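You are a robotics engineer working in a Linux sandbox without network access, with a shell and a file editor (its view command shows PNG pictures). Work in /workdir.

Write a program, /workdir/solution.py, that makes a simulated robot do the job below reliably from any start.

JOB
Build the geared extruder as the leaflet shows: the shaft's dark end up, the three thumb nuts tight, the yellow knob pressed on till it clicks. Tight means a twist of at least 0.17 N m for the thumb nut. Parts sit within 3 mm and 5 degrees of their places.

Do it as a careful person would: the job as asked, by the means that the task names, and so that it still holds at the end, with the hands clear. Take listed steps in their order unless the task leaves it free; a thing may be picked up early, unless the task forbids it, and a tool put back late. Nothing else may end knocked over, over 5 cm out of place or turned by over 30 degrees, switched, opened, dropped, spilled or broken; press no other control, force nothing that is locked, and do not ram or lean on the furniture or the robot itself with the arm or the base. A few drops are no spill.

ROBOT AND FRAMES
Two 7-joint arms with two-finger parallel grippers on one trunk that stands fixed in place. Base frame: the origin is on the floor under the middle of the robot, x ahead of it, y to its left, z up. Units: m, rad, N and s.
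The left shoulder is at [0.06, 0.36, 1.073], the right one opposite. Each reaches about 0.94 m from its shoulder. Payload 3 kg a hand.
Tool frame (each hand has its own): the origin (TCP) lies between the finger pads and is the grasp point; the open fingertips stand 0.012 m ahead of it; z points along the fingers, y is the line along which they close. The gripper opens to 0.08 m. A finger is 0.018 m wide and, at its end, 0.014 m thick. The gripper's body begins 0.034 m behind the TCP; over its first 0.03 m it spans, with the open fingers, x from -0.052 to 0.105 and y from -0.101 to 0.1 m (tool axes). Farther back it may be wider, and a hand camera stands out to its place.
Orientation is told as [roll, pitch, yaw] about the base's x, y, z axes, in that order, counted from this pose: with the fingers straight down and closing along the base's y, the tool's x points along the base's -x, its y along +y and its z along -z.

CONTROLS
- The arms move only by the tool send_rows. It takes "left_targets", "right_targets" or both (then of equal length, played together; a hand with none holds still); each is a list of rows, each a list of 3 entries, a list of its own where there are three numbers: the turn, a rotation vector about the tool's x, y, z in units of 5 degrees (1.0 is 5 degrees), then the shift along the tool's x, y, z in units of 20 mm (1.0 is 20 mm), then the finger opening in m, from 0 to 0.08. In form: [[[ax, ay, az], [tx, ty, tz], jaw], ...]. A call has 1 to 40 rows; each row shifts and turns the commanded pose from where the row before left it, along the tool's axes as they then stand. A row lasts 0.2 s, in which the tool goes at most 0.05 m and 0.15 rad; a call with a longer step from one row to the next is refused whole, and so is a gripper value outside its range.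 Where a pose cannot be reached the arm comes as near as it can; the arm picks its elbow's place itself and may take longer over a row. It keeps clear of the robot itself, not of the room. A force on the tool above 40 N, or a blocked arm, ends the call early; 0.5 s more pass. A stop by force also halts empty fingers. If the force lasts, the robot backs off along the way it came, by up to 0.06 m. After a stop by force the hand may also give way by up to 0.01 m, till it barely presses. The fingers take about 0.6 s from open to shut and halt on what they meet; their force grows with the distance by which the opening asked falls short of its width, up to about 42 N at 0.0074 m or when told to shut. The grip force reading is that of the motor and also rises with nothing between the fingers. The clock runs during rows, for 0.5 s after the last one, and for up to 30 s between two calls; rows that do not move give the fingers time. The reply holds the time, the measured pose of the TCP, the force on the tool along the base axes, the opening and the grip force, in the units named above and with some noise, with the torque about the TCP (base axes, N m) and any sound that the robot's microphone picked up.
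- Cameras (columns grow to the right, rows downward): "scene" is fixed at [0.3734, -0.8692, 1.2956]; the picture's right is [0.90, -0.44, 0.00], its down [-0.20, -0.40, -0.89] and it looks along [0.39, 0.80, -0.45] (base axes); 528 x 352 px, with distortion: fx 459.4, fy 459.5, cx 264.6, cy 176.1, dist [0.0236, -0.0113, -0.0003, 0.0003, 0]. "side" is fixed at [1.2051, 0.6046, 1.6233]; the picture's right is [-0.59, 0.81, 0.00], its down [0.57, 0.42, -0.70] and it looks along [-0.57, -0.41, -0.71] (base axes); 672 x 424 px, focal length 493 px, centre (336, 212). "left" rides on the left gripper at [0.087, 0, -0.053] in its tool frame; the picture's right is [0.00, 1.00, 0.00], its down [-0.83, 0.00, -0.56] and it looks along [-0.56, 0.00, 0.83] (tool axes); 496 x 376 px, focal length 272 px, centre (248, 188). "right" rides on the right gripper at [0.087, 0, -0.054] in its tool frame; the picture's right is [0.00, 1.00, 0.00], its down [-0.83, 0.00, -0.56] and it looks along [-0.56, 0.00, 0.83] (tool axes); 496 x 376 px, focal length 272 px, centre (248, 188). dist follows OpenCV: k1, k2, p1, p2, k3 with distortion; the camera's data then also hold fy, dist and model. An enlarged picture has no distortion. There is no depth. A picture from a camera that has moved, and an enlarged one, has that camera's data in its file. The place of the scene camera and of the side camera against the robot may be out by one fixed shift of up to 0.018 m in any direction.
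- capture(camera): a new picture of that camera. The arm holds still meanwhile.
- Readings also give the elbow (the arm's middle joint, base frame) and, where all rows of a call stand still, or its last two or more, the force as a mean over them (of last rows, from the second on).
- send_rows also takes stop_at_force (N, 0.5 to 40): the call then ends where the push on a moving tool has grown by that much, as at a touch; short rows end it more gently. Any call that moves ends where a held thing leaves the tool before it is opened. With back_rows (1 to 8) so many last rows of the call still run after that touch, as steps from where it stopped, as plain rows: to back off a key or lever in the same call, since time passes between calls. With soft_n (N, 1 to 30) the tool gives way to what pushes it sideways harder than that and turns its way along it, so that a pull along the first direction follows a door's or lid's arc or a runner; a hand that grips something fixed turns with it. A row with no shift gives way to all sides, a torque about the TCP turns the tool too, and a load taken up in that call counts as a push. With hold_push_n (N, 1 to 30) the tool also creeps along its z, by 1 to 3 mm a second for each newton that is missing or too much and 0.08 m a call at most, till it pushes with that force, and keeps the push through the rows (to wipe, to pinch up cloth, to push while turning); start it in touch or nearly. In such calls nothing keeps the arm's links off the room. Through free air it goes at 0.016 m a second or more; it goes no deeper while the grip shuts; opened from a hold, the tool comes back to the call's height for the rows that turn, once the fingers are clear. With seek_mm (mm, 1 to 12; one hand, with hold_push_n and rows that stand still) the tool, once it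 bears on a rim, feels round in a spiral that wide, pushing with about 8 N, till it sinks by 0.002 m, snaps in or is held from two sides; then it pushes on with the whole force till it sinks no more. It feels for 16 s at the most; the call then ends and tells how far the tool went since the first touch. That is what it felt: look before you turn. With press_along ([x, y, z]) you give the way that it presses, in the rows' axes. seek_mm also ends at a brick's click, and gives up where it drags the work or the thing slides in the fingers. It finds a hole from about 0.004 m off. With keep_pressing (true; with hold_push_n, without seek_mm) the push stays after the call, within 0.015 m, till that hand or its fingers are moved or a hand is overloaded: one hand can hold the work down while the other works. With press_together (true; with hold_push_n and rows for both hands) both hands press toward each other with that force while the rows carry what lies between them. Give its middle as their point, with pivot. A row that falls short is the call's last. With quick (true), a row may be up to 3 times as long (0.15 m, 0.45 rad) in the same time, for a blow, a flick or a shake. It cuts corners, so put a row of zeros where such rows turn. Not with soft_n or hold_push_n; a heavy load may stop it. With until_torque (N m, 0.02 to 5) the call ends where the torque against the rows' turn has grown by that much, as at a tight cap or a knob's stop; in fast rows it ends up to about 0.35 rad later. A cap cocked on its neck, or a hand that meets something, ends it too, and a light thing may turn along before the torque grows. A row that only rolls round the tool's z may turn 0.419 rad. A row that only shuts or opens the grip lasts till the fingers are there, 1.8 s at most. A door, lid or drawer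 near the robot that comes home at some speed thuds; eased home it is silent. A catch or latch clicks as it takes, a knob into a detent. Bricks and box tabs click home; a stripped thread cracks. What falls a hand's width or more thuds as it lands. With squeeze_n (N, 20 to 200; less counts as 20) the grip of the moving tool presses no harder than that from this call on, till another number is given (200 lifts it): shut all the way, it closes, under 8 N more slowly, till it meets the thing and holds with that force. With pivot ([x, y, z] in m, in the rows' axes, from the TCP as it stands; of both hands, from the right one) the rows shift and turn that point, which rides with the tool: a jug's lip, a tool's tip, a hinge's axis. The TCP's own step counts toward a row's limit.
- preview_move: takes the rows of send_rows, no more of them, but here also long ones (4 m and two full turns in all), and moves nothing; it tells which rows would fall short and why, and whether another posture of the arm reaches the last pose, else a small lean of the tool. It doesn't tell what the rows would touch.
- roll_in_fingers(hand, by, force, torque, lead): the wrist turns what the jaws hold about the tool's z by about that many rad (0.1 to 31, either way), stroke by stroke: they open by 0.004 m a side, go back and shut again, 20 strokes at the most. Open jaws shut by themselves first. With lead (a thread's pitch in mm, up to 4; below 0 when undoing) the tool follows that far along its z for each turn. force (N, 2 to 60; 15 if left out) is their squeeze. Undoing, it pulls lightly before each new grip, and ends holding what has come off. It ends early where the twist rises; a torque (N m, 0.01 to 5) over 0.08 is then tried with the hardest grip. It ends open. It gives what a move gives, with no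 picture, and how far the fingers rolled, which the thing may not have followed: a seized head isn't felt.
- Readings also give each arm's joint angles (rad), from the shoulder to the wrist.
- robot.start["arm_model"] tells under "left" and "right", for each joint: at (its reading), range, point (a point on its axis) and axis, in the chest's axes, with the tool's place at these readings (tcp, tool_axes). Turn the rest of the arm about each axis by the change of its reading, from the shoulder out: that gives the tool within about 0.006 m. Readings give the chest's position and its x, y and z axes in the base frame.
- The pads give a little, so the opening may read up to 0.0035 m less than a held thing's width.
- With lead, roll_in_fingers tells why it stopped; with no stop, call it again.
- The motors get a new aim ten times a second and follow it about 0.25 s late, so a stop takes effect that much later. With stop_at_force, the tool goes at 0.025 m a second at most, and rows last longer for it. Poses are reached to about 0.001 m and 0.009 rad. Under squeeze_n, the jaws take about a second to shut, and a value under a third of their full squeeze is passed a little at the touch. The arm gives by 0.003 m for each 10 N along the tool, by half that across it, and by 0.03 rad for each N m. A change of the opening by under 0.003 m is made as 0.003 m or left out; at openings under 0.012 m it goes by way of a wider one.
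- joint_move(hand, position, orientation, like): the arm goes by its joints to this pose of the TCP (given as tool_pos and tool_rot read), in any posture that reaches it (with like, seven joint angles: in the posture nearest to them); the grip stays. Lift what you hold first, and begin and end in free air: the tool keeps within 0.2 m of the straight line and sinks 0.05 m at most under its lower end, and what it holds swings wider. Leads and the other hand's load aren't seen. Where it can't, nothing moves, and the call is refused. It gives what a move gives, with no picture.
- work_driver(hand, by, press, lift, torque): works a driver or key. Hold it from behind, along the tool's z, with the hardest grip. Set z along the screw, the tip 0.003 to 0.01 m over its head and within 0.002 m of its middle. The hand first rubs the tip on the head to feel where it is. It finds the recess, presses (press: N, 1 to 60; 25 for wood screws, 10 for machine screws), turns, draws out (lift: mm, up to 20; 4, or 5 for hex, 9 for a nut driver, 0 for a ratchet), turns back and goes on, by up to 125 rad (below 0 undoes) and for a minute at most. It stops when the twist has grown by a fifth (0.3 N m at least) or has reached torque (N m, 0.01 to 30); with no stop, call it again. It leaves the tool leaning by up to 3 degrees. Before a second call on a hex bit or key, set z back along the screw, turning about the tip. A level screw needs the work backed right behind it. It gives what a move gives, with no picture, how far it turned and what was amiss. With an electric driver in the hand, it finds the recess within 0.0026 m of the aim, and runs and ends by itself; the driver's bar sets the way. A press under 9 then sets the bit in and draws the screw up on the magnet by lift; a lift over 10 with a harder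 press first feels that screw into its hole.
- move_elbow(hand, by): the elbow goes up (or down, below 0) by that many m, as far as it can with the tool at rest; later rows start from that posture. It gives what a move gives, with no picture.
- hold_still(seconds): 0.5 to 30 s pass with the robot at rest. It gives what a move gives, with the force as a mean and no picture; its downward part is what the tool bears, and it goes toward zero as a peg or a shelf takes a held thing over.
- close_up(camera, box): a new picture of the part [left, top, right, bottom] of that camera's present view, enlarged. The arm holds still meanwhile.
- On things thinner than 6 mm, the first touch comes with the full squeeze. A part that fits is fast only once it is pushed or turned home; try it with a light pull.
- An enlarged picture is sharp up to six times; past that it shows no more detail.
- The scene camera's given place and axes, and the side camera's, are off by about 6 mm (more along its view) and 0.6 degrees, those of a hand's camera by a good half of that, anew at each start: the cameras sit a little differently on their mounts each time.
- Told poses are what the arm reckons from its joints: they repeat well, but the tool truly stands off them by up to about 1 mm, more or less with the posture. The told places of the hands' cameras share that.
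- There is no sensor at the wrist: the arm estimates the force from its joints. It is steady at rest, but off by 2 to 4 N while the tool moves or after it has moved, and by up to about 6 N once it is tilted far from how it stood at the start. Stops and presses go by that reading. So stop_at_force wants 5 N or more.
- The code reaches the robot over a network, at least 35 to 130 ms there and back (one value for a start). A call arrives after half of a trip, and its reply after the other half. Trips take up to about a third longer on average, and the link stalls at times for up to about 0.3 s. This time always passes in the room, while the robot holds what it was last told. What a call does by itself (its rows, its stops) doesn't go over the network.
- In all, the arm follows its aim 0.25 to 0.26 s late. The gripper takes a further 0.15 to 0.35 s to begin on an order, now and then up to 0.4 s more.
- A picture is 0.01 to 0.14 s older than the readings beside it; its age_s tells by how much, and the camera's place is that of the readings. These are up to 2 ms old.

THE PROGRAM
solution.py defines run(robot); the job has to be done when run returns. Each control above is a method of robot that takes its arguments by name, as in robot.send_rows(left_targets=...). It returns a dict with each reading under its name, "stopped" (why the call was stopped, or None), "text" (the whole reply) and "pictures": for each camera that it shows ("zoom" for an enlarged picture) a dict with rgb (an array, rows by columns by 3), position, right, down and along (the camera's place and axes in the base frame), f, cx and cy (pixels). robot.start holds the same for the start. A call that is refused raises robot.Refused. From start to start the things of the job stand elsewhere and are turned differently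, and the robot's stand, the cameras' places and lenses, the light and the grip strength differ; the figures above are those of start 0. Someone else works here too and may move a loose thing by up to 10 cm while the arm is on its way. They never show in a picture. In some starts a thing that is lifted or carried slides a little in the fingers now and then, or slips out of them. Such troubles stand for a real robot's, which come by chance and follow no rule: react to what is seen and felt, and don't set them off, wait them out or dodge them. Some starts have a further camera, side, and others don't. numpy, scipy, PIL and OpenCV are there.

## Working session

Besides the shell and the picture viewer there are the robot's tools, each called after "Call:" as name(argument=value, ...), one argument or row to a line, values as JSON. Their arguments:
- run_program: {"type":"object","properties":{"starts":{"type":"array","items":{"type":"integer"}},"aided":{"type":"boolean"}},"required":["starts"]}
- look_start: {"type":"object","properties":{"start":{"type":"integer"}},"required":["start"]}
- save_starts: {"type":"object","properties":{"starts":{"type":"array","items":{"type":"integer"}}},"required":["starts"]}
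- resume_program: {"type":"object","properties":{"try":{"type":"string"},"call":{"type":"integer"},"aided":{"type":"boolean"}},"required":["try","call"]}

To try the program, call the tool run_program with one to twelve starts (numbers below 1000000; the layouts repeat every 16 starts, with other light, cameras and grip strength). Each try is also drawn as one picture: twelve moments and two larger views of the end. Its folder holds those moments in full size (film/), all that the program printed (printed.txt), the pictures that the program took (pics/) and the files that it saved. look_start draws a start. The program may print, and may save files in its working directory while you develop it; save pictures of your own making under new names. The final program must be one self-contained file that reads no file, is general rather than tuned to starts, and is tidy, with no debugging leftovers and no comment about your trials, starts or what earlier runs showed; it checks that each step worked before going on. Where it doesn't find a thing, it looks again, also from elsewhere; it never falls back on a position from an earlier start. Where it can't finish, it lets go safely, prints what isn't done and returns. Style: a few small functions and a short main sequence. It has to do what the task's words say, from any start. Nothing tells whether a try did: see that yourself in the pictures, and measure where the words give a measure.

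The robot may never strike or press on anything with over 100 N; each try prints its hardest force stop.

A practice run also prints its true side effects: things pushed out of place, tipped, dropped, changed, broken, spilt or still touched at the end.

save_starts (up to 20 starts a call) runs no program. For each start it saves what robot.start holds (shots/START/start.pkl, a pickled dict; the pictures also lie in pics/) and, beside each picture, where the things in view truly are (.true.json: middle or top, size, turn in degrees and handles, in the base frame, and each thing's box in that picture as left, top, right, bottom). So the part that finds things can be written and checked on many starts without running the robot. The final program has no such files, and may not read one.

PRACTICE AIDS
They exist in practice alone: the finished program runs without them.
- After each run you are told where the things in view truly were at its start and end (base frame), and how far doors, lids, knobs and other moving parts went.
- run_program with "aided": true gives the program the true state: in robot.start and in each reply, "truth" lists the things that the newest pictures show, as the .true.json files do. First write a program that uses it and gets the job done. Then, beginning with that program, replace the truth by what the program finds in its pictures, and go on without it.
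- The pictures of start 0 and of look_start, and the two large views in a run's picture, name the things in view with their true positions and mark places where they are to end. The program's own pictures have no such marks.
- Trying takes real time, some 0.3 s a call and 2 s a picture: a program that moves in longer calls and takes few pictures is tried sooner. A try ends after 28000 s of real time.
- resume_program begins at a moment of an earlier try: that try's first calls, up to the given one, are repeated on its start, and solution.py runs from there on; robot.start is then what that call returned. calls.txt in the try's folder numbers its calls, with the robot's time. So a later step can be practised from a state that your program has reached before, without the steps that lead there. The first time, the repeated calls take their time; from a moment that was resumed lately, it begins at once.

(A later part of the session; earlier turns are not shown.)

```bash
cd /workdir/dev; cat sight.py work.py
```

```text
from bench import *
from scipy.ndimage import gaussian_filter, maximum_filter
from dbg import keep_views  #D

STATIONS = np.arange(-.455, .46, .13)
CELL, CHANCE, SURE = 1.5 * MM, .35, .74
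FLOOR = np.stack(np.broadcast_arrays(*np.meshgrid(np.arange(-.52, .52, CELL), np.arange(-.2, .152, CELL)), BOARD_TOP * MM), -1)
Sighting = namedtuple("Sighting", "weight score T")


def overhead(bench, x, y, z, arm=None):
    arm = arm or bench.arms[int(y <= 0)]
    arm.jaw = .08
    bench.travel(arm, pose((x, y, z), .14 * Y) @ FINGERS_DOWN)
    return arm


def patch(x0, x1, y, width):
    return np.array(list(product((x0, x1), (y - width / 2, y + width / 2), (.75,))))


def find_base(bench):
    for y in (-.05, .05, -.2, .2):
        view = bench.view(overhead(bench, .71, y, 1.04), patch(.68, .92, y, .46))
        guesses = [pose((.8, y, .8), a * Z) for a in np.radians(range(-120, -59, 6))]
        starts = ranked([view], BASE.shape, guesses, (.1, .2, 0), 3 * MM)[:3]
        T, score = max((fit([view], BASE.shape, T, (.006, .006, .01, .01, .01, .1), COARSE) for _, T in starts), key=lambda found: found[1])
        trace(Thing(BASE, T), [view], T, score)  #D
        if score > .5:
            return Thing(BASE, T)
    raise Trouble("the extruder base is not in sight")


def scan(bench):
    views = []
    for y in sorted(STATIONS + bench.base.T[1, 3], key=lambda y: (y < 0, -abs(y))):
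        arm = overhead(bench, .71, y, 1.04)
        views += [bench.view(arm, patch(x0, x1, y, .3)) for x0, x1 in ((.6, .8), (.76, .97))]
    return views


def spots_of(kind, views, floor):
    clue = seen = 0
    for view in views:
        uv = view.project(floor + 4 * MM * Z).astype(np.float32)
        flat = cv2.remap(view.log, uv, None, cv2.INTER_LINEAR, borderMode=cv2.BORDER_REPLICATE)
        slope = (cv2.Sobel(flat, -1, 1, 0) + 1j * cv2.Sobel(flat, -1, 0, 1)) / 8
        energy = (abs(slope) ** 2).sum(2)
        soft = energy + .06 ** 2
        corner = gaussian_filter(energy / soft, 3) - abs(gaussian_filter((slope ** 2).sum(2) / soft, 3))
        clue, seen = clue + corner * view.holds(uv, 8) * np.sqrt(kind.likeness(flat)), seen + view.holds(uv, 8)
    clue = gaussian_filter(clue * (seen > 1) / np.maximum(seen, 1), kind.shape.radius / 3 / CELL)
    peaks = (clue == maximum_filter(clue, 11)) & (clue > 0)
    return floor[peaks][np.argsort(-clue[peaks])]


def sighting(bench, views, kind, T, blurs, lean=.15, bonus=1):
    others = bench.neighbours(Thing(kind, T))
    T, score = fit(views, kind.shape, T, (.003, .003, .003, lean, lean, .1), blurs, others)
    cloud = apply(inv(bench.board) @ T, kind.cloud)
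    sunk = max(depth_in(BOARD[1][None], cloud).max(), TABLE_TOP * MM - cloud[:, 2].min(), cloud[:, 1].max() - LEAFLET)
    colours = np.vstack([v.colours(kind.shape, T) for v in views])
    likeness = kind.likeness(colours.mean(0)) if len(colours) else 0
    score *= np.clip(2.5 - sunk / .0025, 0, 1) * min(1, likeness / .2)
    length = np.mean([v.outline(kind.shape, T, others)[3].sum() for v in views])
    return Sighting(bonus * (score - CHANCE) * length * likeness ** .5, score, T)


def likeliest(sightings):
    return max(sightings, key=lambda s: (s.score > CHANCE, s.weight))


def best_fit(bench, views, kind, guesses, reach):
    blurs = [blur for blur in COARSE if .5 <= blur <= max(1, kind.shape.radius / .011)]
    rough = ranked(views[:3], kind.rough, guesses, (reach, reach, .0105), max(reach / 12, kind.shape.radius / 25))
    rough = [T for _, T in rough[:10]] + [T for _, T in rough[10:] if tilt_of(T) < .1][:1]
    phased = [ranked(views[:3], kind.shape, T @ kind.phases, (.002, .002, .002), .6 * MM)[0] for T in rough]
    guesses = [T for _, T in sorted(phased, key=lambda found: -found[0])]
    level = [sighting(bench, views, kind, T, blurs, .001, 1.15) for T in [T for T in guesses if tilt_of(T) < .1][:1]]
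    return likeliest(level + [sighting(bench, views, kind, T, blurs) for T in guesses[:4]])


def locate(bench, views, kind, spot, reach):
    guesses = pose(spot) @ kind.attitudes
    level = best_fit(bench, views, kind, guesses[abs(guesses[:, 2, 2]) > .99], reach)
    return level if level.score > SURE else best_fit(bench, views, kind, guesses, reach)


def end_darkness(view, T):
    facing = unit(apply(inv(T), view.T[:3, 3]) * (1, 1, 0))
    uv = view.project(apply(T, (np.outer((49, 51, 56.5, 58.5), Z) + 3.9 * facing) * MM))
    u, v = np.rint(uv).astype(int).T
    return view.log[v, u].sum(1) @ (1, 1, -1, -1) if view.holds(uv).all() else 0


def examine(bench, thing, views):
    spot = np.r_[thing.middle[:2], max(apply(thing.T, thing.kind.cloud)[:, 2].min(), bench.base.T[2, 3] + BOARD_TOP * MM)]
    found = locate(bench, views, thing.kind, spot, .009)
    for jolt in [*JOLTS, *JOLTS] if found.score < SURE else ():
        found = likeliest([found, sighting(bench, views, thing.kind, jolt @ found.T, (.25, .25, .25, .25, .5))])
    if thing.kind is SHAFT:
        return found._replace(T=max(found.T, found.T @ pose(SHAFT.height * Z) @ FLIP, key=lambda T: sum(end_darkness(v, T) for v in views)))
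    return found


def inspect(bench, thing):
    x, y, _ = thing.middle
    arm, x = bench.arms[int(y <= 0)], min(x, .8)
    stands = [(x - .1, y - .07), (x, y), (x - .1, y + .07)]
    views = [bench.view(overhead(bench, *stand, bench.base.T[2, 3] + .12, arm), thing.extent(.016))
             for stand in stands[::1 if arm.tool[1, 3] < y else -1]]
    found = examine(bench, thing, views)
    keep_views(thing, views, found, 0, bench.neighbours(thing))  #D
    thing.T = found.T
    return found.score > .55 and found.weight > 16


def is_taken(bench, point):
    return any(norm((apply(t.T, t.kind.cloud) - point)[:, :2], axis=1).min() < .006 for t in [bench.base, *bench.things])


def sightings(bench, kind, views):
    spots = spots_of(kind, views, apply(bench.board, FLOOR))
    for _ in range(4):
        spots, found = [spot for spot in spots if not is_taken(bench, spot)], []
        while spots and len(found) < kind.count + 5 and sum(s.score > SURE - .04 and tilt_of(s.T) < .2 for s in found) < bench.missing(kind):
            spot = spots.pop(0)
            near = sorted((v for v in views if v.holds(v.project(spot), 10)), key=lambda v: norm(v.project(spot) - v.centre))[:4]
            if near:
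                found.append(locate(bench, near, kind, spot, kind.shape.radius))
        yield from (Thing(kind, s.T) for s in sorted(found, key=lambda s: -s.weight) if s.score > .42)


def survey(bench):
    views = scan(bench)
    keep_views(bench.base, views)  #D
    for kind in KINDS:
        for thing in sightings(bench, kind, views) if bench.missing(kind) else ():
            if not is_taken(bench, thing.middle) and inspect(bench, thing) and all(norm(thing.middle - p) > .01 for p in bench.decoys):
                bench.things.append(thing)
                if not bench.missing(kind):
                    break
from sight import *
from dbg import note, tell  #D

Seat = namedtuple("Seat", "kind at entry drops tight presses", defaults=(None, ()))
STEPS = [Seat(BEARING, (0, 0, -6), 0, (4,), None, (-2,)),
         Seat(SHAFT, (0, 0, -6), 1, (0,)),
         Seat(GEAR, (0, 0, 1), SHAFT_TOP, (0, 3, 6)),
         Seat(PINION, (-35, 0, 1), 21, (0, 2, 4)),
         Seat(ROLLER, (0, 0, 17), SHAFT_TOP, (0, 3, 6, 10)),
         Seat(SLEEVE, (0, 0, 28), SHAFT_TOP, (0, 3, 6)),
         Seat(SPACER, (-62, 0, 0), POST_TOP, (0, 3, 6)),
         Seat(IDLER, (24, 0, 0), POST_TOP, (0, 3, 6)),
         Seat(BEARING, (19.7, 0, 18.4), 27.9, (7.5,), None, (-2, 5)),
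         Seat(COVER, (0, 0, 36.6), POST_TOP, (0, 2, 4)),
         Seat(BEARING, (0, 0, 39.6), SHAFT_TOP, (4,), 54.2, (5,)),
         *[Seat(NUT, (*at, 45.6), POST_TOP, (5,)) for at in POSTS],
         Seat(KNOB, (0, 0, 48.5), SHAFT_TOP, (0,), 51.5, (-2,))]
HOVER, THREAD_PITCH, FIRST_TURN, LOBE = 75 * MM, MM, np.radians(-55), np.radians(30)


def nearest(poses, T):
    return poses[np.argmin(norm((poses - T)[:, :3, :3], axis=(1, 2)))]


def heading_of(T):
    return np.arctan2(T[1, 0], T[0, 0])


def seat_pose(bench, seat):
    spin = 0
    if seat.kind is PINION:
        gear = heading_of(inv(bench.base.T) @ next(t.T for t in bench.things if t.kind is GEAR))
        spin = ((np.pi - gear) * len(GEAR.spins) - np.pi) / len(PINION.spins)
    return bench.base.T @ pose(np.array(seat.at) * MM, spin * Z)


def plan_move(bench, thing, T, goals, costs, twist=0):
    here, there = (bench.room(apply(P, thing.kind.shape.middle), thing) for P in (T, goals[0]))
    return best_plan(bench.arms, thing.kind, alike(thing.kind, T), here, goals, costs, there, twist)


def plan_to_seat(bench, thing, T, seat):
    goals = np.vstack([raised(seat_pose(bench, seat) @ thing.kind.spins, h * MM) for h in seat.drops])
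    costs = np.repeat(np.linspace(0, 1.4, len(seat.drops)) ** 2, len(thing.kind.spins))
    return plan_move(bench, thing, T, goals, costs, FIRST_TURN if seat.kind is NUT else 0)


def free_spot(bench, thing):
    spots = apply(bench.board, np.array([(x, -152, TABLE_TOP) for x in range(-200, 201, 10)]) * MM)
    taken = np.vstack([apply(t.T, t.kind.cloud) for t in [bench.base, *bench.things] if t is not thing])
    space = norm(spots[:, None, :2] - taken[:, :2], axis=2).min(1)
    return spots[np.argmax(np.minimum(space, .06 + thing.kind.shape.radius) - .05 * abs(spots[:, 1] - thing.middle[1]))]


def plan_to_table(bench, thing, spot):
    kind = thing.kind
    top = thing.T[:3, 2] * (np.sign(thing.T[2, 2]) if kind.reversible else 1)
    tilt, squared = np.arccos(np.clip(top[2], -1, 1)), pose(turn=-np.radians(kind.grips[0].heading) * Z)
    leans = {share * kind.tipping: 9 * share ** 2 for share in (.8, .55, .3, 0) if share == 0 or tilt > .3}
    if tilt > 2.1:
        leans.update({lean: 8 + 3 * lean for lean in (1.35, 1.6, 1.72, 1.84)})
    elif tilt > .5 and unit(top[:2])[0] > -.8:
        leans[tilt] = 10
    goals, costs = [], []
    for (lean, cost), side in product(leans.items(), (1, -1)):
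        poses = pose(spot) @ rotations(24) @ kind.resting(pose(turn=side * lean * Y) @ squared)
        if cost > 8:
            cost = cost + 8 * (1 + unit(poses[:, :2, 2])[:, 0])
        elif len(kind.spins) == 1:
            cost = cost + 1 - poses[:, :3, 0] @ bench.base.T[:3, 0]
        goals += list(poses)
        costs += list(cost + np.zeros(24))
    return plan_move(bench, thing, thing.T, np.array(goals), np.array(costs))


def plan_to_fetch(bench, thing, spot):
    points = apply(thing.T, thing.kind.shape.points)
    foot = pose(np.r_[thing.middle[:2], points[:, 2].min()])
    points = apply(inv(foot), points) / MM
    radius, height = norm(points[:, :2], axis=1).max(), points[:, 2].max()
    lump = Kind("lump", (0, 0, 0), tube(radius, 0, height), grips=[(0, 0, 0, .7 * height, 2 * radius, 0)])
    plan = best_plan(bench.arms, lump, foot @ lump.spins, bench.room(thing.middle, thing), pose(spot) @ lump.spins, 0, bench.room(spot, thing))
    if plan:
        inside = inv(plan.start) @ thing.T
        return plan._replace(grasp=plan.grasp._replace(tool=inv(inside) @ plan.grasp.tool), start=thing.T, goal=plan.goal @ inside)


def choose_plan(bench, thing, seat):
    direct = plan_to_seat(bench, thing, thing.T, seat)
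    if direct and direct.cost < 7:
        return direct, True
    spot = free_spot(bench, thing)
    later, first = plan_to_seat(bench, thing, pose(spot, bench.base.T[:3, :3]), seat), plan_to_table(bench, thing, spot)
    print('   costs', [p and round(float(p.cost), 1) for p in (direct, later, first)])  #D
    if direct and not (first and later and later.cost + first.cost / 2 + 2 < direct.cost):
        return direct, True
    first = first or plan_to_fetch(bench, thing, spot)
    if not first:
        raise Trouble("no way to take it")
    return first, False


def height_over(arm, goal):
    return (arm.tool - goal)[2, 3]


def glide(arm, goal, careful=(0,), lean=np.zeros(3), force=8):
    poses, left = [], max(1e-6, (arm.aim - goal)[2, 3])
    while left > 0:
        left -= MM if any(-3 * MM < left - h < 5 * MM for h in careful) else 4 * MM
        poses.append(pose((Z + lean) * max(left, 0)) @ goal)
    return arm.send(arm.rows(poses), stop_at_force=force)


def rise(arm, height, force=20):
    return arm.move(raised(arm.aim, height), step=.004, stop_at_force=force)


def check_grip(bench):
    if bench.hold.arm.width < bench.hold.width - .0045:
        raise Trouble("it is not in the fingers")


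def approach(bench, arm, tool, room):
    heights = np.arange(.04, .13, .015)
    clear = room.clearance(np.array([raised(tool, h) for h in heights]), arm.jaw) > .004
    bench.travel(arm, raised(tool, max(heights[1:][~clear[:-1]], default=heights[0])))


def pick(bench, thing, plan):
    arm, grasp, room = plan.arm, plan.grasp, bench.room(thing.middle, thing)
    arm.jaw = min(.08, grasp.width + .04)
    approach(bench, arm, plan.start @ grasp.tool, room)
    T, score = bench.measure(thing, [bench.view(arm, thing.extent(.008))], (.002, .002, .0007, .02, .02, .1), reach=(.006, .006, 0))
    if score < .38:
        raise Trouble("it is not where it was")
    thing.T, start = T, nearest(alike(thing.kind, T), plan.start)
    tool = start @ grasp.tool
    jaws = np.minimum(.08, grasp.width + 2 * GAP + np.arange(4) * 2 * MM)
    arm.jaw = float(max(jaws, key=lambda jaw: min(room.clearance(tool[None], jaw)[0], 2 * MM) + jaw / 100))
    arm.move(raised(tool, max(.03, height_over(arm, tool) - .01)))
    glide(arm, tool)
    note(arm, 'at grasp', tool)  #D
    if height_over(arm, tool) > 2.5 * MM:
        raise Trouble("the fingers cannot get round it")
    arm.grip(0, squeeze_n=200)
    bench.hold = Hold(arm, thing, inv(arm.tool) @ start, np.clip(arm.width + .0035, .0075, grasp.width))
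    rise(arm, .02, 25)
    note(arm, 'lifted', tool)  #D
    check_grip(bench)


def check_hold(bench):
    arm, thing, offset, _ = bench.hold
    check_grip(bench)
    thing.T = arm.tool @ offset
    view = bench.view(arm, thing.extent(.008))
    thing.T = view.tool @ offset
    heights = [raised(thing.T, h * MM) for h in range(-12, 7, 3)]
    T, score = bench.measure(thing, [view], (.0006, .03), reach=(.0015, .0015, .0015), guesses=heights)
    print('   in hand', (inv(view.tool) @ T - offset)[:3, 3] / MM, np.degrees(turn_of(inv(view.tool) @ T @ inv(offset))))  #D
    if score < .3:
        raise Trouble("it sits badly in the fingers")
    thing.T, bench.hold = T, bench.hold._replace(offset=inv(view.tool) @ T)


def release(bench, opening=2 * GAP):
    arm, thing, offset, width = bench.hold
    thing.T, bench.hold = arm.tool @ offset, None
    arm.grip(width + opening)
    rise(arm, .03, 15)


def set_down(bench, goal):
    arm, _, offset, _ = bench.hold
    bench.travel(arm, raised(goal, .025) @ inv(offset))
    glide(arm, raised(goal, -.0005) @ inv(offset))
    check_grip(bench)
    release(bench, .012)


def look_at_base(bench, arm):
    view, base = bench.view(arm, bench.base.extent(.004)), bench.base.T
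    fixed = [t for t in bench.things if t.seated and t.kind in (IDLER, COVER)]
    whole = joined([(t.kind.shape, inv(base) @ t.T) for t in [bench.base, *fixed]])
    others = [(t.kind.shape, t.T) for t in bench.things if t not in fixed and norm(t.middle - bench.base.middle) < .09]
    start = ranked([view], whole, [base], (.005, .005, 0), .6 * MM, others)[0][1]
    T, score = fit([view], whole, start, (.002, .002, .001, .007, .007, .02), FINE, others)
    trace(bench.base, [view], T, score, others, whole)  #D
    if score < .4:
        raise Trouble("the base is not where it was")
    bench.move_base(T)
    return view


def feel_round(arm, depth, axis, wobble):
    centre, turns = arm.aim, np.sqrt(np.arange(1, 29) / 3.5)
    spiral = np.c_[.9 * MM * turns * np.cos(2 * np.pi * turns), .9 * MM * turns * np.sin(2 * np.pi * turns), wobble * np.sin(np.arange(28))]
    arm.press(10)
    for stretch in np.split(spiral, 7):
        note(arm, 'feel', centre)  #D
        if arm.tool[2, 3] < depth:
            break
        arm.press(6, [pose((x, y, (arm.aim - centre)[2, 3])) @ turned(centre, angle, axis) for x, y, angle in stretch])
    return arm.tool[2, 3] < depth


def slide_down(bench, goal, entry, lean, slack):
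    arm, thing, offset, _ = bench.hold
    tool, wobble = goal @ inv(offset), {PINION: .25, IDLER: .02, COVER: .02}.get(thing.kind, 0)
    for _ in range(4):
        glide(arm, tool, (0, entry), lean)
        note(arm, 'slid', tool)  #D
        check_grip(bench)
        if height_over(arm, tool) > slack and not feel_round(arm, max(arm.tool[2, 3] - 3 * MM, tool[2, 3] + slack), goal[:3, 3], wobble):
            return False
        if height_over(arm, tool) < slack:
            return True
        tool = pose(-(Z + lean) * height_over(arm, tool)) @ arm.tool
    return False


def shaft_lean(bench, view):
    shaft = next(t for t in bench.things if t.kind is SHAFT)
    shaft.T = bench.measure(shaft, [view], (.0002, .03))[0]
    return (apply(shaft.T, SHAFT.height * Z) - apply(bench.base.T, SHAFT_TOP * MM * Z)) * (1, 1, 0)


def insert(bench, goal, seat):
    arm, local = bench.hold.arm, inv(bench.base.T) @ goal
    local[2, 3] = seat.tight * MM if seat.tight else local[2, 3]
    for _ in range(3):
        bench.travel(arm, raised(bench.base.T @ local, HOVER - local[2, 3]) @ inv(bench.hold.offset))
        check_hold(bench)
        view = look_at_base(bench, arm)
        off_axis = shaft_lean(bench, view) / (SHAFT_TOP * MM) if seat.entry == SHAFT_TOP else np.zeros(3)
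        goal, entry = pose(off_axis * local[2, 3]) @ bench.base.T @ local, seat.entry * MM - local[2, 3]
        if slide_down(bench, goal, entry, off_axis, .9 * MM if seat.kind is BEARING else 2 * MM):
            return
        if rise(arm, .02, 15) and arm.width > bench.hold.width - .0045:
            return
    raise Trouble("it does not slide on")


def look_at_seat(bench, arm, thing, seat):
    arm.move(raised(arm.aim, max(0, bench.base.T[2, 3] + .095 - arm.aim[2, 3])))
    arm.jaw = min(.08, arm.jaw + .03)
    arm.wait(3)
    home = nearest(alike(seat.kind, seat_pose(bench, seat)), thing.T)
    thing.T, thing.seated = pose(home[:3, 3], thing.T[:3, :3]) if not seat.kind.reversible else seat_pose(bench, seat), True
    view = look_at_base(bench, arm)
    heights = np.arange(0, seat.entry - seat.at[2] + 2, 3) * MM
    T, score = bench.measure(thing, [view], (.0005, .0005, .002, .04, .04, .1), reach=(0, 0, .0015), guesses=[raised(thing.T, h) for h in heights])
    print('   seated at', (inv(bench.base.T) @ T)[:3, 3] / MM - seat.at)  #D
    if score < .35:
        raise Trouble("it is not in its place")
    thing.T = T
    return (inv(bench.base.T) @ T)[2, 3] - seat.at[2] * MM


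def plan_push(bench, thing, seat, offset):
    top = raised(seat_pose(bench, seat), thing.kind.height + (offset < 0 < seat.presses[-1]) * 2.5 * MM)
    pokes = [pose(turn=pitch * Y) @ FINGERS_DOWN @ pose(np.array([7 * np.sign(pitch), side * (offset - 40), -12.4]) * MM)
             for pitch, side in product(np.radians((0, 5, -5, 10, -10)), (1, -1))]
    tools = (top @ rotations(48)[:, None] @ np.array(pokes)).reshape(-1, 4, 4)
    room = bench.room(top[:3, 3], thing)
    options = [(*room.cheapest(raised(tools, 3 * MM), .08, effort(arm, tools, .1), 40), arm) for arm in bench.arms]
    cost, k, arm = min(options, key=lambda option: option[0])
    if k is None:
        raise Trouble("no way to press it")
    print('   push', arm.name, 'cost %.1f' % cost, 'pitch %.0f' % np.degrees(np.pi - tilt_of(tools[k])), 'tcp', (inv(bench.base.T) @ tools[k])[:3, 3] / MM)  #D
    return arm, inv(bench.base.T) @ tools[k], room


def push_home(bench, thing, seat, force):
    for offset in seat.presses:
        arm, local, room = plan_push(bench, thing, seat, offset)
        arm.jaw = .08
        approach(bench, arm, bench.base.T @ local, room)
        look_at_base(bench, arm)
        glide(arm, raised(bench.base.T @ local, 4 * MM), (0, (thing.T - seat_pose(bench, seat))[2, 3] - 4 * MM))
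        arm.shove(force)
        note(arm, 'pushed', bench.base.T @ local)  #D
        arm.move(raised(arm.aim, .045), step=.008)
    return arm


def widest_stroke(bench, thing, seat):
    home, room, best = seat_pose(bench, seat), bench.room(thing.middle, thing), (-np.inf,)
    for pitch, arm in product(PITCHES[abs(PITCHES) < .55], bench.arms):
        deep = [g for g in grasps_of(NUT, NUT.grips[0], pitch) if apply(g.tool, FINGERTIP * Z)[2] < 7 * MM]
        for grasp in deep[:6]:
            tools = home @ rotations(36) @ grasp.tool
            free = arm.strain(tools) < .8
            if free.any():
                free[free] = room.clearance(tools[free], grasp.width + 8 * MM) > 1.5 * MM
            for last in range(36):
                steps = min(np.argmin(np.r_[np.roll(free, -last), False]) - 1, 23)
                merit = steps - grasp.cost - (pitch / .25) ** 2
                if merit > best[0]:
                    best = merit, arm, grasp, (last + steps) * LOBE / 3, steps * LOBE / 3
    return best[1:]


def stroke(arm, first, axis, angle, jaw):
    sweep = [turned(first, a, axis) for a in np.linspace(0, -angle, int(angle / .28) + 2)]
    for arm.jaw, poses in ((0., sweep[1:]), (jaw, sweep[-2::-1])):
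        stopped = arm.send([STILL + [arm.jaw]] + arm.rows(poses, 3), quick=True, squeeze_n=34, steer=False)
        if not arm.jaw and arm.width < NUT.grips[0].width * MM - .0045:
            raise Trouble("the fingers missed the nut")
        if stopped and arm.jaw:
            arm.move(first)


def screw_down(bench, thing, seat):
    arm, grasp, start, span = widest_stroke(bench, thing, seat)
    print('   strokes', arm.name, 'span %.0f' % np.degrees(span), 'pitch %.0f' % np.degrees(np.pi - tilt_of(grasp.tool)), grasp.tool[:3, 3] / MM)  #D
    arm.jaw, phase = grasp.width + .008, None
    tool = seat_pose(bench, seat) @ pose(turn=start * Z) @ grasp.tool
    bench.travel(arm, raised(tool, .03))
    for _ in range(60):
        thing.T, score = bench.measure(thing, [bench.view(arm, thing.extent(.008))], (.001, .001, .001, .01, .01, .2), reach=(0, 0, .003))
        home, axis = seat_pose(bench, seat), thing.T[:3, 3]
        left, turn = (axis - home[:3, 3])[2], (start - heading_of(inv(home) @ thing.T)) % LOBE
        tell('nut', left / MM, np.degrees(turn), score, (axis - home[:3, 3])[:2] / MM, arm)  #D
        if score < .3:
            raise Trouble("the nut is not on its post")
        if phase is not None and np.cos((turn - phase) * 2 * np.pi / LOBE) > .5:
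            break
        phase, angle = turn, max(LOBE, (span - turn) // LOBE * LOBE)
        first = pose((axis - home[:3, 3]) * (1, 1, 0)) @ home @ pose(turn=(start - turn) * Z) @ grasp.tool
        glide(arm, first)
        arm.aim = first
        for _ in range(int(np.clip(left / THREAD_PITCH * 2 * np.pi / angle, 1, 4)) - 1):
            stroke(arm, first, axis, angle, grasp.width + .008)
        stroke(arm, first, axis, max(1.5 * LOBE, angle - LOBE / 2), grasp.width + .008)
    rise(arm, .03)
    return left


def fasten(bench, seat):
    arm, thing, offset, _ = bench.hold
    if seat.kind is NUT:
        axis = (arm.tool @ offset)[:3, 3]
        arm.press(4, [turned(arm.tool, a, axis) for a in np.linspace(0, FIRST_TURN, 12)])
        arm.move(raised(arm.aim, .003))
    if seat.tight:
        arm.shove(27 if seat.kind is KNOB else 22)
        note(arm, 'shoved', bench.base.T @ pose(np.array(seat.at) * MM) @ inv(offset))  #D
    release(bench)
    return arm


def finish(bench, arm, thing, seat):
    left = look_at_seat(bench, arm, thing, seat)
    if seat.kind is NUT:
        left = screw_down(bench, thing, seat)
    for force in (28, 34) if seat.presses else ():
        if left > 1.2 * MM:
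            left = look_at_seat(bench, push_home(bench, thing, seat, force), thing, seat)
    if left > 2 * MM:
        raise Trouble("it stands %.0f mm proud" % (left / MM))


def bring(bench, thing, seat):
    for _ in range(5):
        plan, direct = choose_plan(bench, thing, seat)
        tell('plan', plan, direct, bench, thing)  #D
        pick(bench, thing, plan)
        if direct:
            return insert(bench, plan.goal, seat)
        set_down(bench, plan.goal)
        if tilt_of(plan.goal) > .1 and not inspect(bench, thing):
            break
    raise Trouble("it does not come to stand upright")


def let_go(bench):
    if bench.hold:
        arm, thing, offset, width = bench.hold
        if arm.width > width - .0045:
            set_down(bench, pose(free_spot(bench, thing)) @ thing.kind.resting(arm.tool @ offset))
        bench.hold = None
    for arm in bench.arms:
        arm.grip(arm.width + .002)
        bench.park(arm)


def find_again(bench, thing):
    thing.seated = False
    if not inspect(bench, thing):
        bench.things.remove(thing)


def next_part(bench, kind):
    if bench.missing(kind):
        survey(bench)
    loose = [t for t in bench.things if t.kind is kind and not t.seated]
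    if not loose:
        raise Trouble("it is not in sight")
    return min(loose, key=lambda t: norm(t.middle - bench.base.middle))


def mount(bench, seat, tries=6):
    thing = None
    for _ in range(tries):
        try:
            if thing in bench.things:
                let_go(bench)
                find_again(bench, thing)
            thing = next_part(bench, seat.kind)
            bring(bench, thing, seat)
            return finish(bench, fasten(bench, seat), thing, seat)
        except Trouble as trouble:
            print("The %s: %s." % (seat.kind.name, trouble))
    raise Trouble("the %s could not be mounted" % seat.kind.name)


def get_ready(bench):
    bench.base = find_base(bench)
    for arm in bench.arms[::-1]:
        bench.calibrate(arm)
    bench.heading = bench.base.T[:3, :3]
    survey(bench)
```

```bash
cd /workdir/dev; cat dbg.py lg truthy.py
```

```text
import os
for k in ('OMP_NUM_THREADS','OPENBLAS_NUM_THREADS'): os.environ[k]='1'
import sys; sys.path.insert(0,'/workdir/dev')
import pickle, numpy as np, cv2
from PIL import Image
def load(n): return pickle.load(open(n+'.pkl','rb'))
def camT(c):
    from scipy.spatial.transform import Rotation
    T=np.eye(4); T[:3,:3]=Rotation.from_matrix(np.c_[c['right'],c['down'],c['along']]).as_matrix(); T[:3,3]=c['position']; return T
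def overlay(view,items,s=2,gain=1.3,rot=True,text=None,others=()):
    im=cv2.resize(np.clip(view.rgb*float(gain),0,255).astype('u1'),None,fx=s,fy=s,interpolation=cv2.INTER_CUBIC)
    for j,(shape,T) in enumerate(items):
        k,uv,al,w=view.outline(shape,T,others)[:4]
        for p in uv: cv2.circle(im,tuple(np.round(((p+.5)*s-.5)*16).astype(int)),int(8*s**.7),[(255,0,255),(0,255,0),(0,128,255)][j%3],-1,cv2.LINE_AA,4)
    im=np.ascontiguousarray(im[::-1,::-1]) if rot else im
    if text: cv2.putText(im,text,(4,16),0,.55,(0,0,0),3); cv2.putText(im,text,(4,16),0,.55,(255,255,255),1)
    return im
def tile(ims,out='/workdir/pics/a.png',cols=3):
    w=max(i.shape[1] for i in ims); h=max(i.shape[0] for i in ims)
    W=np.zeros((h*((len(ims)+cols-1)//cols),w*cols,3),'u1')
    for k,i in enumerate(ims): W[h*(k//cols):h*(k//cols)+i.shape[0],w*(k%cols):w*(k%cols)+i.shape[1]]=i
    Image.fromarray(W).save(out)
def tune(G,build,params,views,Ts,fixed=(),rounds=6,blurs=(.5,.5,.3,.3,.2,.2,.12,.12,.12,.12),pose_spread=(.004,.05)):
    """refine the dimensions of a parametric shape; every view has its own pose"""
    params=dict(params); free=[k for k in params if k not in fixed]
    for blur in blurs:
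        S=build(**params); n=len(free); A=np.eye(n)/(1.)**2; b=np.zeros(n); D=[]
        from scipy.spatial import cKDTree
        for key in free:
            S2=build(**{**params,key:params[key]+.02})
            _,i=cKDTree(np.c_[S2.points,S2.tangents*1e-3,S2.n1*1e-3,S2.n2*1e-3]).query(np.c_[S.points,S.tangents*1e-3,S.n1*1e-3,S.n2*1e-3])
            d=S2.points[i]-S.points; d-=S.tangents*np.sum(d*S.tangents,1)[:,None]; d[np.linalg.norm(d,axis=1)>1e-4]=0
            D.append(d/.02)
        D=np.array(D); keep=[]; sc=[]
        for v,T in zip(views,Ts):
            k=v.outline(S,T)[0]; J,m,w,hit,tot=G.normal_terms(v,S,T,blur*1e-3)[:5]; sc.append(hit/tot)
            Jp=np.einsum('pnk,nk->np',D[:,k]@T[:3,:3].T,J[:,:3])
            H=J.T@(J*w[:,None])+np.diag(np.repeat(pose_spread,3)**-2.); B=J.T@(Jp*w[:,None]); g=J.T@(w*m); Hi=np.linalg.inv(H)
            A+=Jp.T@(Jp*w[:,None])-B.T@Hi@B; b+=Jp.T@(w*m)-B.T@Hi@g; keep.append((Hi,B,g))
        x=np.linalg.solve(A,b)
        for j,key in enumerate(free): params[key]+=x[j]
        Ts=[G.nudged(T,Hi@(g-B@x)) for T,(Hi,B,g) in zip(Ts,keep)]
    sd=np.sqrt(np.diag(np.linalg.inv(A)))
    print({k:'%.2f(%.2f)'%(params[k],s) for k,s in zip(free,sd)},np.round(sc,2))
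    return params,Ts
def keep(arm,name,*a):
    c=dict(arm.picture(*a)); c['hand']=arm.name; c['tool']=arm.tool; c['width']=arm.width; c['mount']=arm.mount
    pickle.dump(c,open(name+'.pkl','wb')); Image.fromarray(c['rgb']).save(name+'.png'); return c
def show(arm,tag=''):
    r=arm.reading; h=arm.name
    print(tag,'t%.0f'%r['time_s'],np.round(np.array(r[h+'_tool_pos'])*1e3,1),r[h+'_tool_rot'],'F',r[h+'_force'],'T',r[h+'_wrist_torque'],'w',r[h+'_width'],r[h+'_grasp_force'],r['stopped'] or '')
COUNT=[0]
def trace(thing,views,T,score,others=(),shape=None):
    import geo as G
    COUNT[0]+=1; v=views[-1]; v.others=others
    name='f%03d_%s'%(COUNT[0],thing.kind.name.split()[-1])
    print('    %s score %.2f moved %s turned %s at %s tilt %.1f'%(name,score,np.round((T-thing.T)[:3,3]*1e3,2),np.round(np.degrees(G.turn_of(T@np.linalg.inv(thing.T))),1),np.round(T[:3,3]*1e3,1),np.degrees(np.arccos(min(1,T[2,2])))))
    Image.fromarray(overlay(v,[(shape or thing.kind.shape,T)],s=1,text=name+' %.2f'%score,others=others)).save(name+'.jpg',quality=90)
class Spy:
    def __init__(s,robot,verbose=True): s.robot=robot; s.start=robot.start; s.Refused=robot.Refused; s.n=0; s.last=robot.start; s.verbose=verbose
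    def __getattr__(s,name):
        def f(**kw):
            r=getattr(s.robot,name)(**kw); s.n+=1
            if 'time_s' in r: s.last=r
            if 'time_s' in r:
                ex=[l for l in r['text'].splitlines() if not l.startswith(('time_s','left_','right_','chest','stopped','left j','right j','stops so far')) and name!='close_up']
                if ex: print('    [call %d says: %s]'%(s.n,' | '.join(ex)[:300]))
            if r.get('stopped'): print('    [call %d stopped: %s]'%(s.n,r['stopped'].replace('the force on the tool changed by as much as was asked','force').split('; the commanded')[0]))
            return r
        return f
def checkpoint(b,robot,name):
    pickle.dump(dict(call=robot.n,trims=[a.trim for a in b.arms],mounts=[a.mount for a in b.arms],lens=[a.lens for a in b.arms],jaws=[a.jaw for a in b.arms],base=b.base.T,heading=b.heading,things=[(t.kind.name,t.T,t.seated) for t in b.things],last=robot.last),open('ck_%s.pkl'%name,'wb'))
    print('== checkpoint',name,'call',robot.n,'t %.0f'%robot.last['time_s'])

cv2.setNumThreads(1)
def restore(robot,path):
    import work as W
    c=pickle.load(open(path,'rb')); robot=Spy(robot); robot.n=c['call']
    st=dict(c['last']); st.update({k:v for k,v in robot.start.items() if k!='pictures'}); s0=pickle.load(open('/workdir/shots/0/start.pkl','rb'))
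    st['arm_model']=s0['arm_model']; st['pictures']=dict(zip(('left','right'),c['lens'])); robot.start=robot.last=st
    b=W.Bench(robot); K={k.name:k for k in W.KINDS}
    for a,t,m,j in zip(b.arms,c['trims'],c['mounts'],c['jaws']): a.trim,a.mount,a.jaw=t,m,j
    b.base=W.Thing(W.BASE,c['base']); b.heading=c.get('heading')
    for n,T,s in c['things']: t=W.Thing(K[n],T); t.seated=s; b.things.append(t)
    return robot,b

def note(arm,tag,ref):
    import geo as G
    r=arm.reading; h=arm.name; t=r.get('text',''); t=t[:t.index('time_s')].strip() if 'time_s' in t else ''
    print('   %-8s'%tag,np.round((arm.tool-ref)[:3,3]*1e3,1),np.round(np.degrees(G.turn_of(arm.tool@np.linalg.inv(ref))),1),'F',r[h+'_force'],'w',r[h+'_width'],'c%d t%.0f'%(arm.robot.n,r['time_s']),{k:v for k,v in r.items() if 'sound' in k} or '')
def pack(v): return dict(rgb=v.rgb,T=v.T,f=v.f,cx=v.centre[0]+.5,cy=v.centre[1]+.5,tool=v.tool)
def unpack(c):
    import bench as B
    v=B.View(c,c['T'].copy()); v.tool=c['tool']; v.blockers=[(B.fingers(.08),v.tool)]; return v

def crop(v,shape,T,text,others=(),size=200):
    im=overlay(v,[(shape,T)],s=1,others=others); h,w=im.shape[:2]; im=cv2.resize(im[:,(w-h)//2:(w+h)//2],(size,size),interpolation=cv2.INTER_AREA); cv2.putText(im,text,(2,12),0,.4,(255,255,255),1); return im
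def keep_views(thing,views,found=None,likeness=0,others=()):
    import geo as G
    COUNT[0]+=1; name='v%03d_%s'%(COUNT[0],thing.kind.name.split()[-1] if found else 'scan')
    pickle.dump(dict(views=[pack(v) for v in views],T=thing.T,base=thing.T,kind=thing.kind.name,found=found and tuple(found)),open(name+'.pkl','wb'))
    if found:
        T=found.T; print('    %s score %.2f like %.2f weight %.0f at %s tilt %.1f low %.1f'%(name,found.score,likeness,found.weight,np.round(G.apply(T,thing.kind.shape.middle)*1e3,1),np.degrees(np.arccos(min(1,T[2,2]))),G.apply(T,thing.kind.cloud)[:,2].min()*1e3-740))
        Image.fromarray(np.hstack([crop(v,thing.kind.shape,T,name+' %.2f'%found.score,others) for v in views])).save(name+'.jpg',quality=90)
def tell(what,*a):
    import geo as G
    if what=='plan':
        plan,direct,bench,thing=a; T=plan.grasp.tool; tl=np.linalg.inv(bench.base.T)@plan.goal@T; deg=lambda M:np.degrees(np.arccos(np.clip(M[2,2],-1,1)))
        print(thing.kind.name,'direct' if direct else 'staging',plan.arm.name,'cost %.1f g %.1f'%(plan.cost,plan.grasp.cost),'tilt %.0f>%.0f'%(deg(plan.start),deg(plan.goal)),'lean %.0f>%.0f'%(180-deg(plan.start@T),180-deg(plan.goal@T)),'w%.0f tcp'%(plan.grasp.width*1e3),np.round(T[:3,3]*1e3,1),'z %.1f'%((np.linalg.inv(bench.base.T)@plan.goal)[2,3]*1e3),'closing %.0f'%np.degrees(np.arctan2(tl[1,1],tl[0,1])),'call',getattr(plan.arm.robot,'n',0),'cpu %.0f'%__import__('time').process_time())
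    else: print('   nut left %.2f phase %.1f score %.2f'%a[:3],np.round(a[3],1),'c%d t%.0f'%(a[4].robot.n,a[4].reading['time_s']),__import__('time').strftime('%X'))
def drive(robot,resume=None,last=99,tries=3,minutes=70):
    import work as W,time,traceback
    np.set_printoptions(precision=2,suppress=True,linewidth=190)
    sys.stdout=open('log.txt','w',buffering=1); print(time.strftime('%X')); t0=time.time()
    try:
        if resume: robot,b=restore(robot,resume)
        else:
            robot=Spy(robot); b=W.Bench(robot); W.get_ready(b); print('missing',[k.name for k in W.KINDS if b.missing(k)]); checkpoint(b,robot,0)
        for k in range(sum(t.seated for t in b.things),min(last,len(W.STEPS))):
            if time.time()-t0>minutes*60: print('OUT OF TIME'); break
            W.mount(b,W.STEPS[k],tries); checkpoint(b,robot,k+1); print('wall',time.strftime('%X'))
        else: print('ALL DONE')
    except Exception: print('FAILED',traceback.format_exc()[-900:])
    W.let_go(b); print(time.strftime('%X'),time.process_time())
#!/bin/bash
# compact log view: lg RUN [from-pattern]
sed -n "/${2:-checkpoint 0 }/,\$p" /workdir/runs/$1/log.txt | grep -v "_base score 0.[6-9]\|^wall\|at grasp\|stopped: stopped in row\|stops so far" | sed 's/ turned \[[^]]*\] at \[[^]]*\]//; s/  */ /g' | cut -c1-170
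import json,glob,pickle
from plan import *
NAMES={'sealed bearing':BEARING,'drive shaft':SHAFT,'large gear':GEAR,'pinion':PINION,'brass drive roller':ROLLER,'nylon sleeve':SLEEVE,'idler bridge':IDLER,'long spacer':SPACER,'bearing cover':COVER,'thumb nut':NUT,'feed knob':KNOB,'extruder base':BASE}
def layout(s):
    T={}
    for f in glob.glob(f'/workdir/shots/{s%16}/pics/*.true.json'):
        for t in json.load(open(f))['things']: T[(t['name'],tuple(t['centre']))]=t
    return [t for t in T.values() if t['name'] in NAMES]
def rough(t):
    k=NAMES[t['name']]; R=pose(turn=np.radians(t['yaw'])*Z)
    m=k.shape.middle if k is not BASE else np.array([-.019,0,.002])
    return k,pose(np.array(t['centre'])-R[:3,:3]@m,R[:3,:3])
class Robot:
    def __init__(s,n): s.start=pickle.load(open(f'/workdir/shots/{n%16}/start.pkl','rb'))
```

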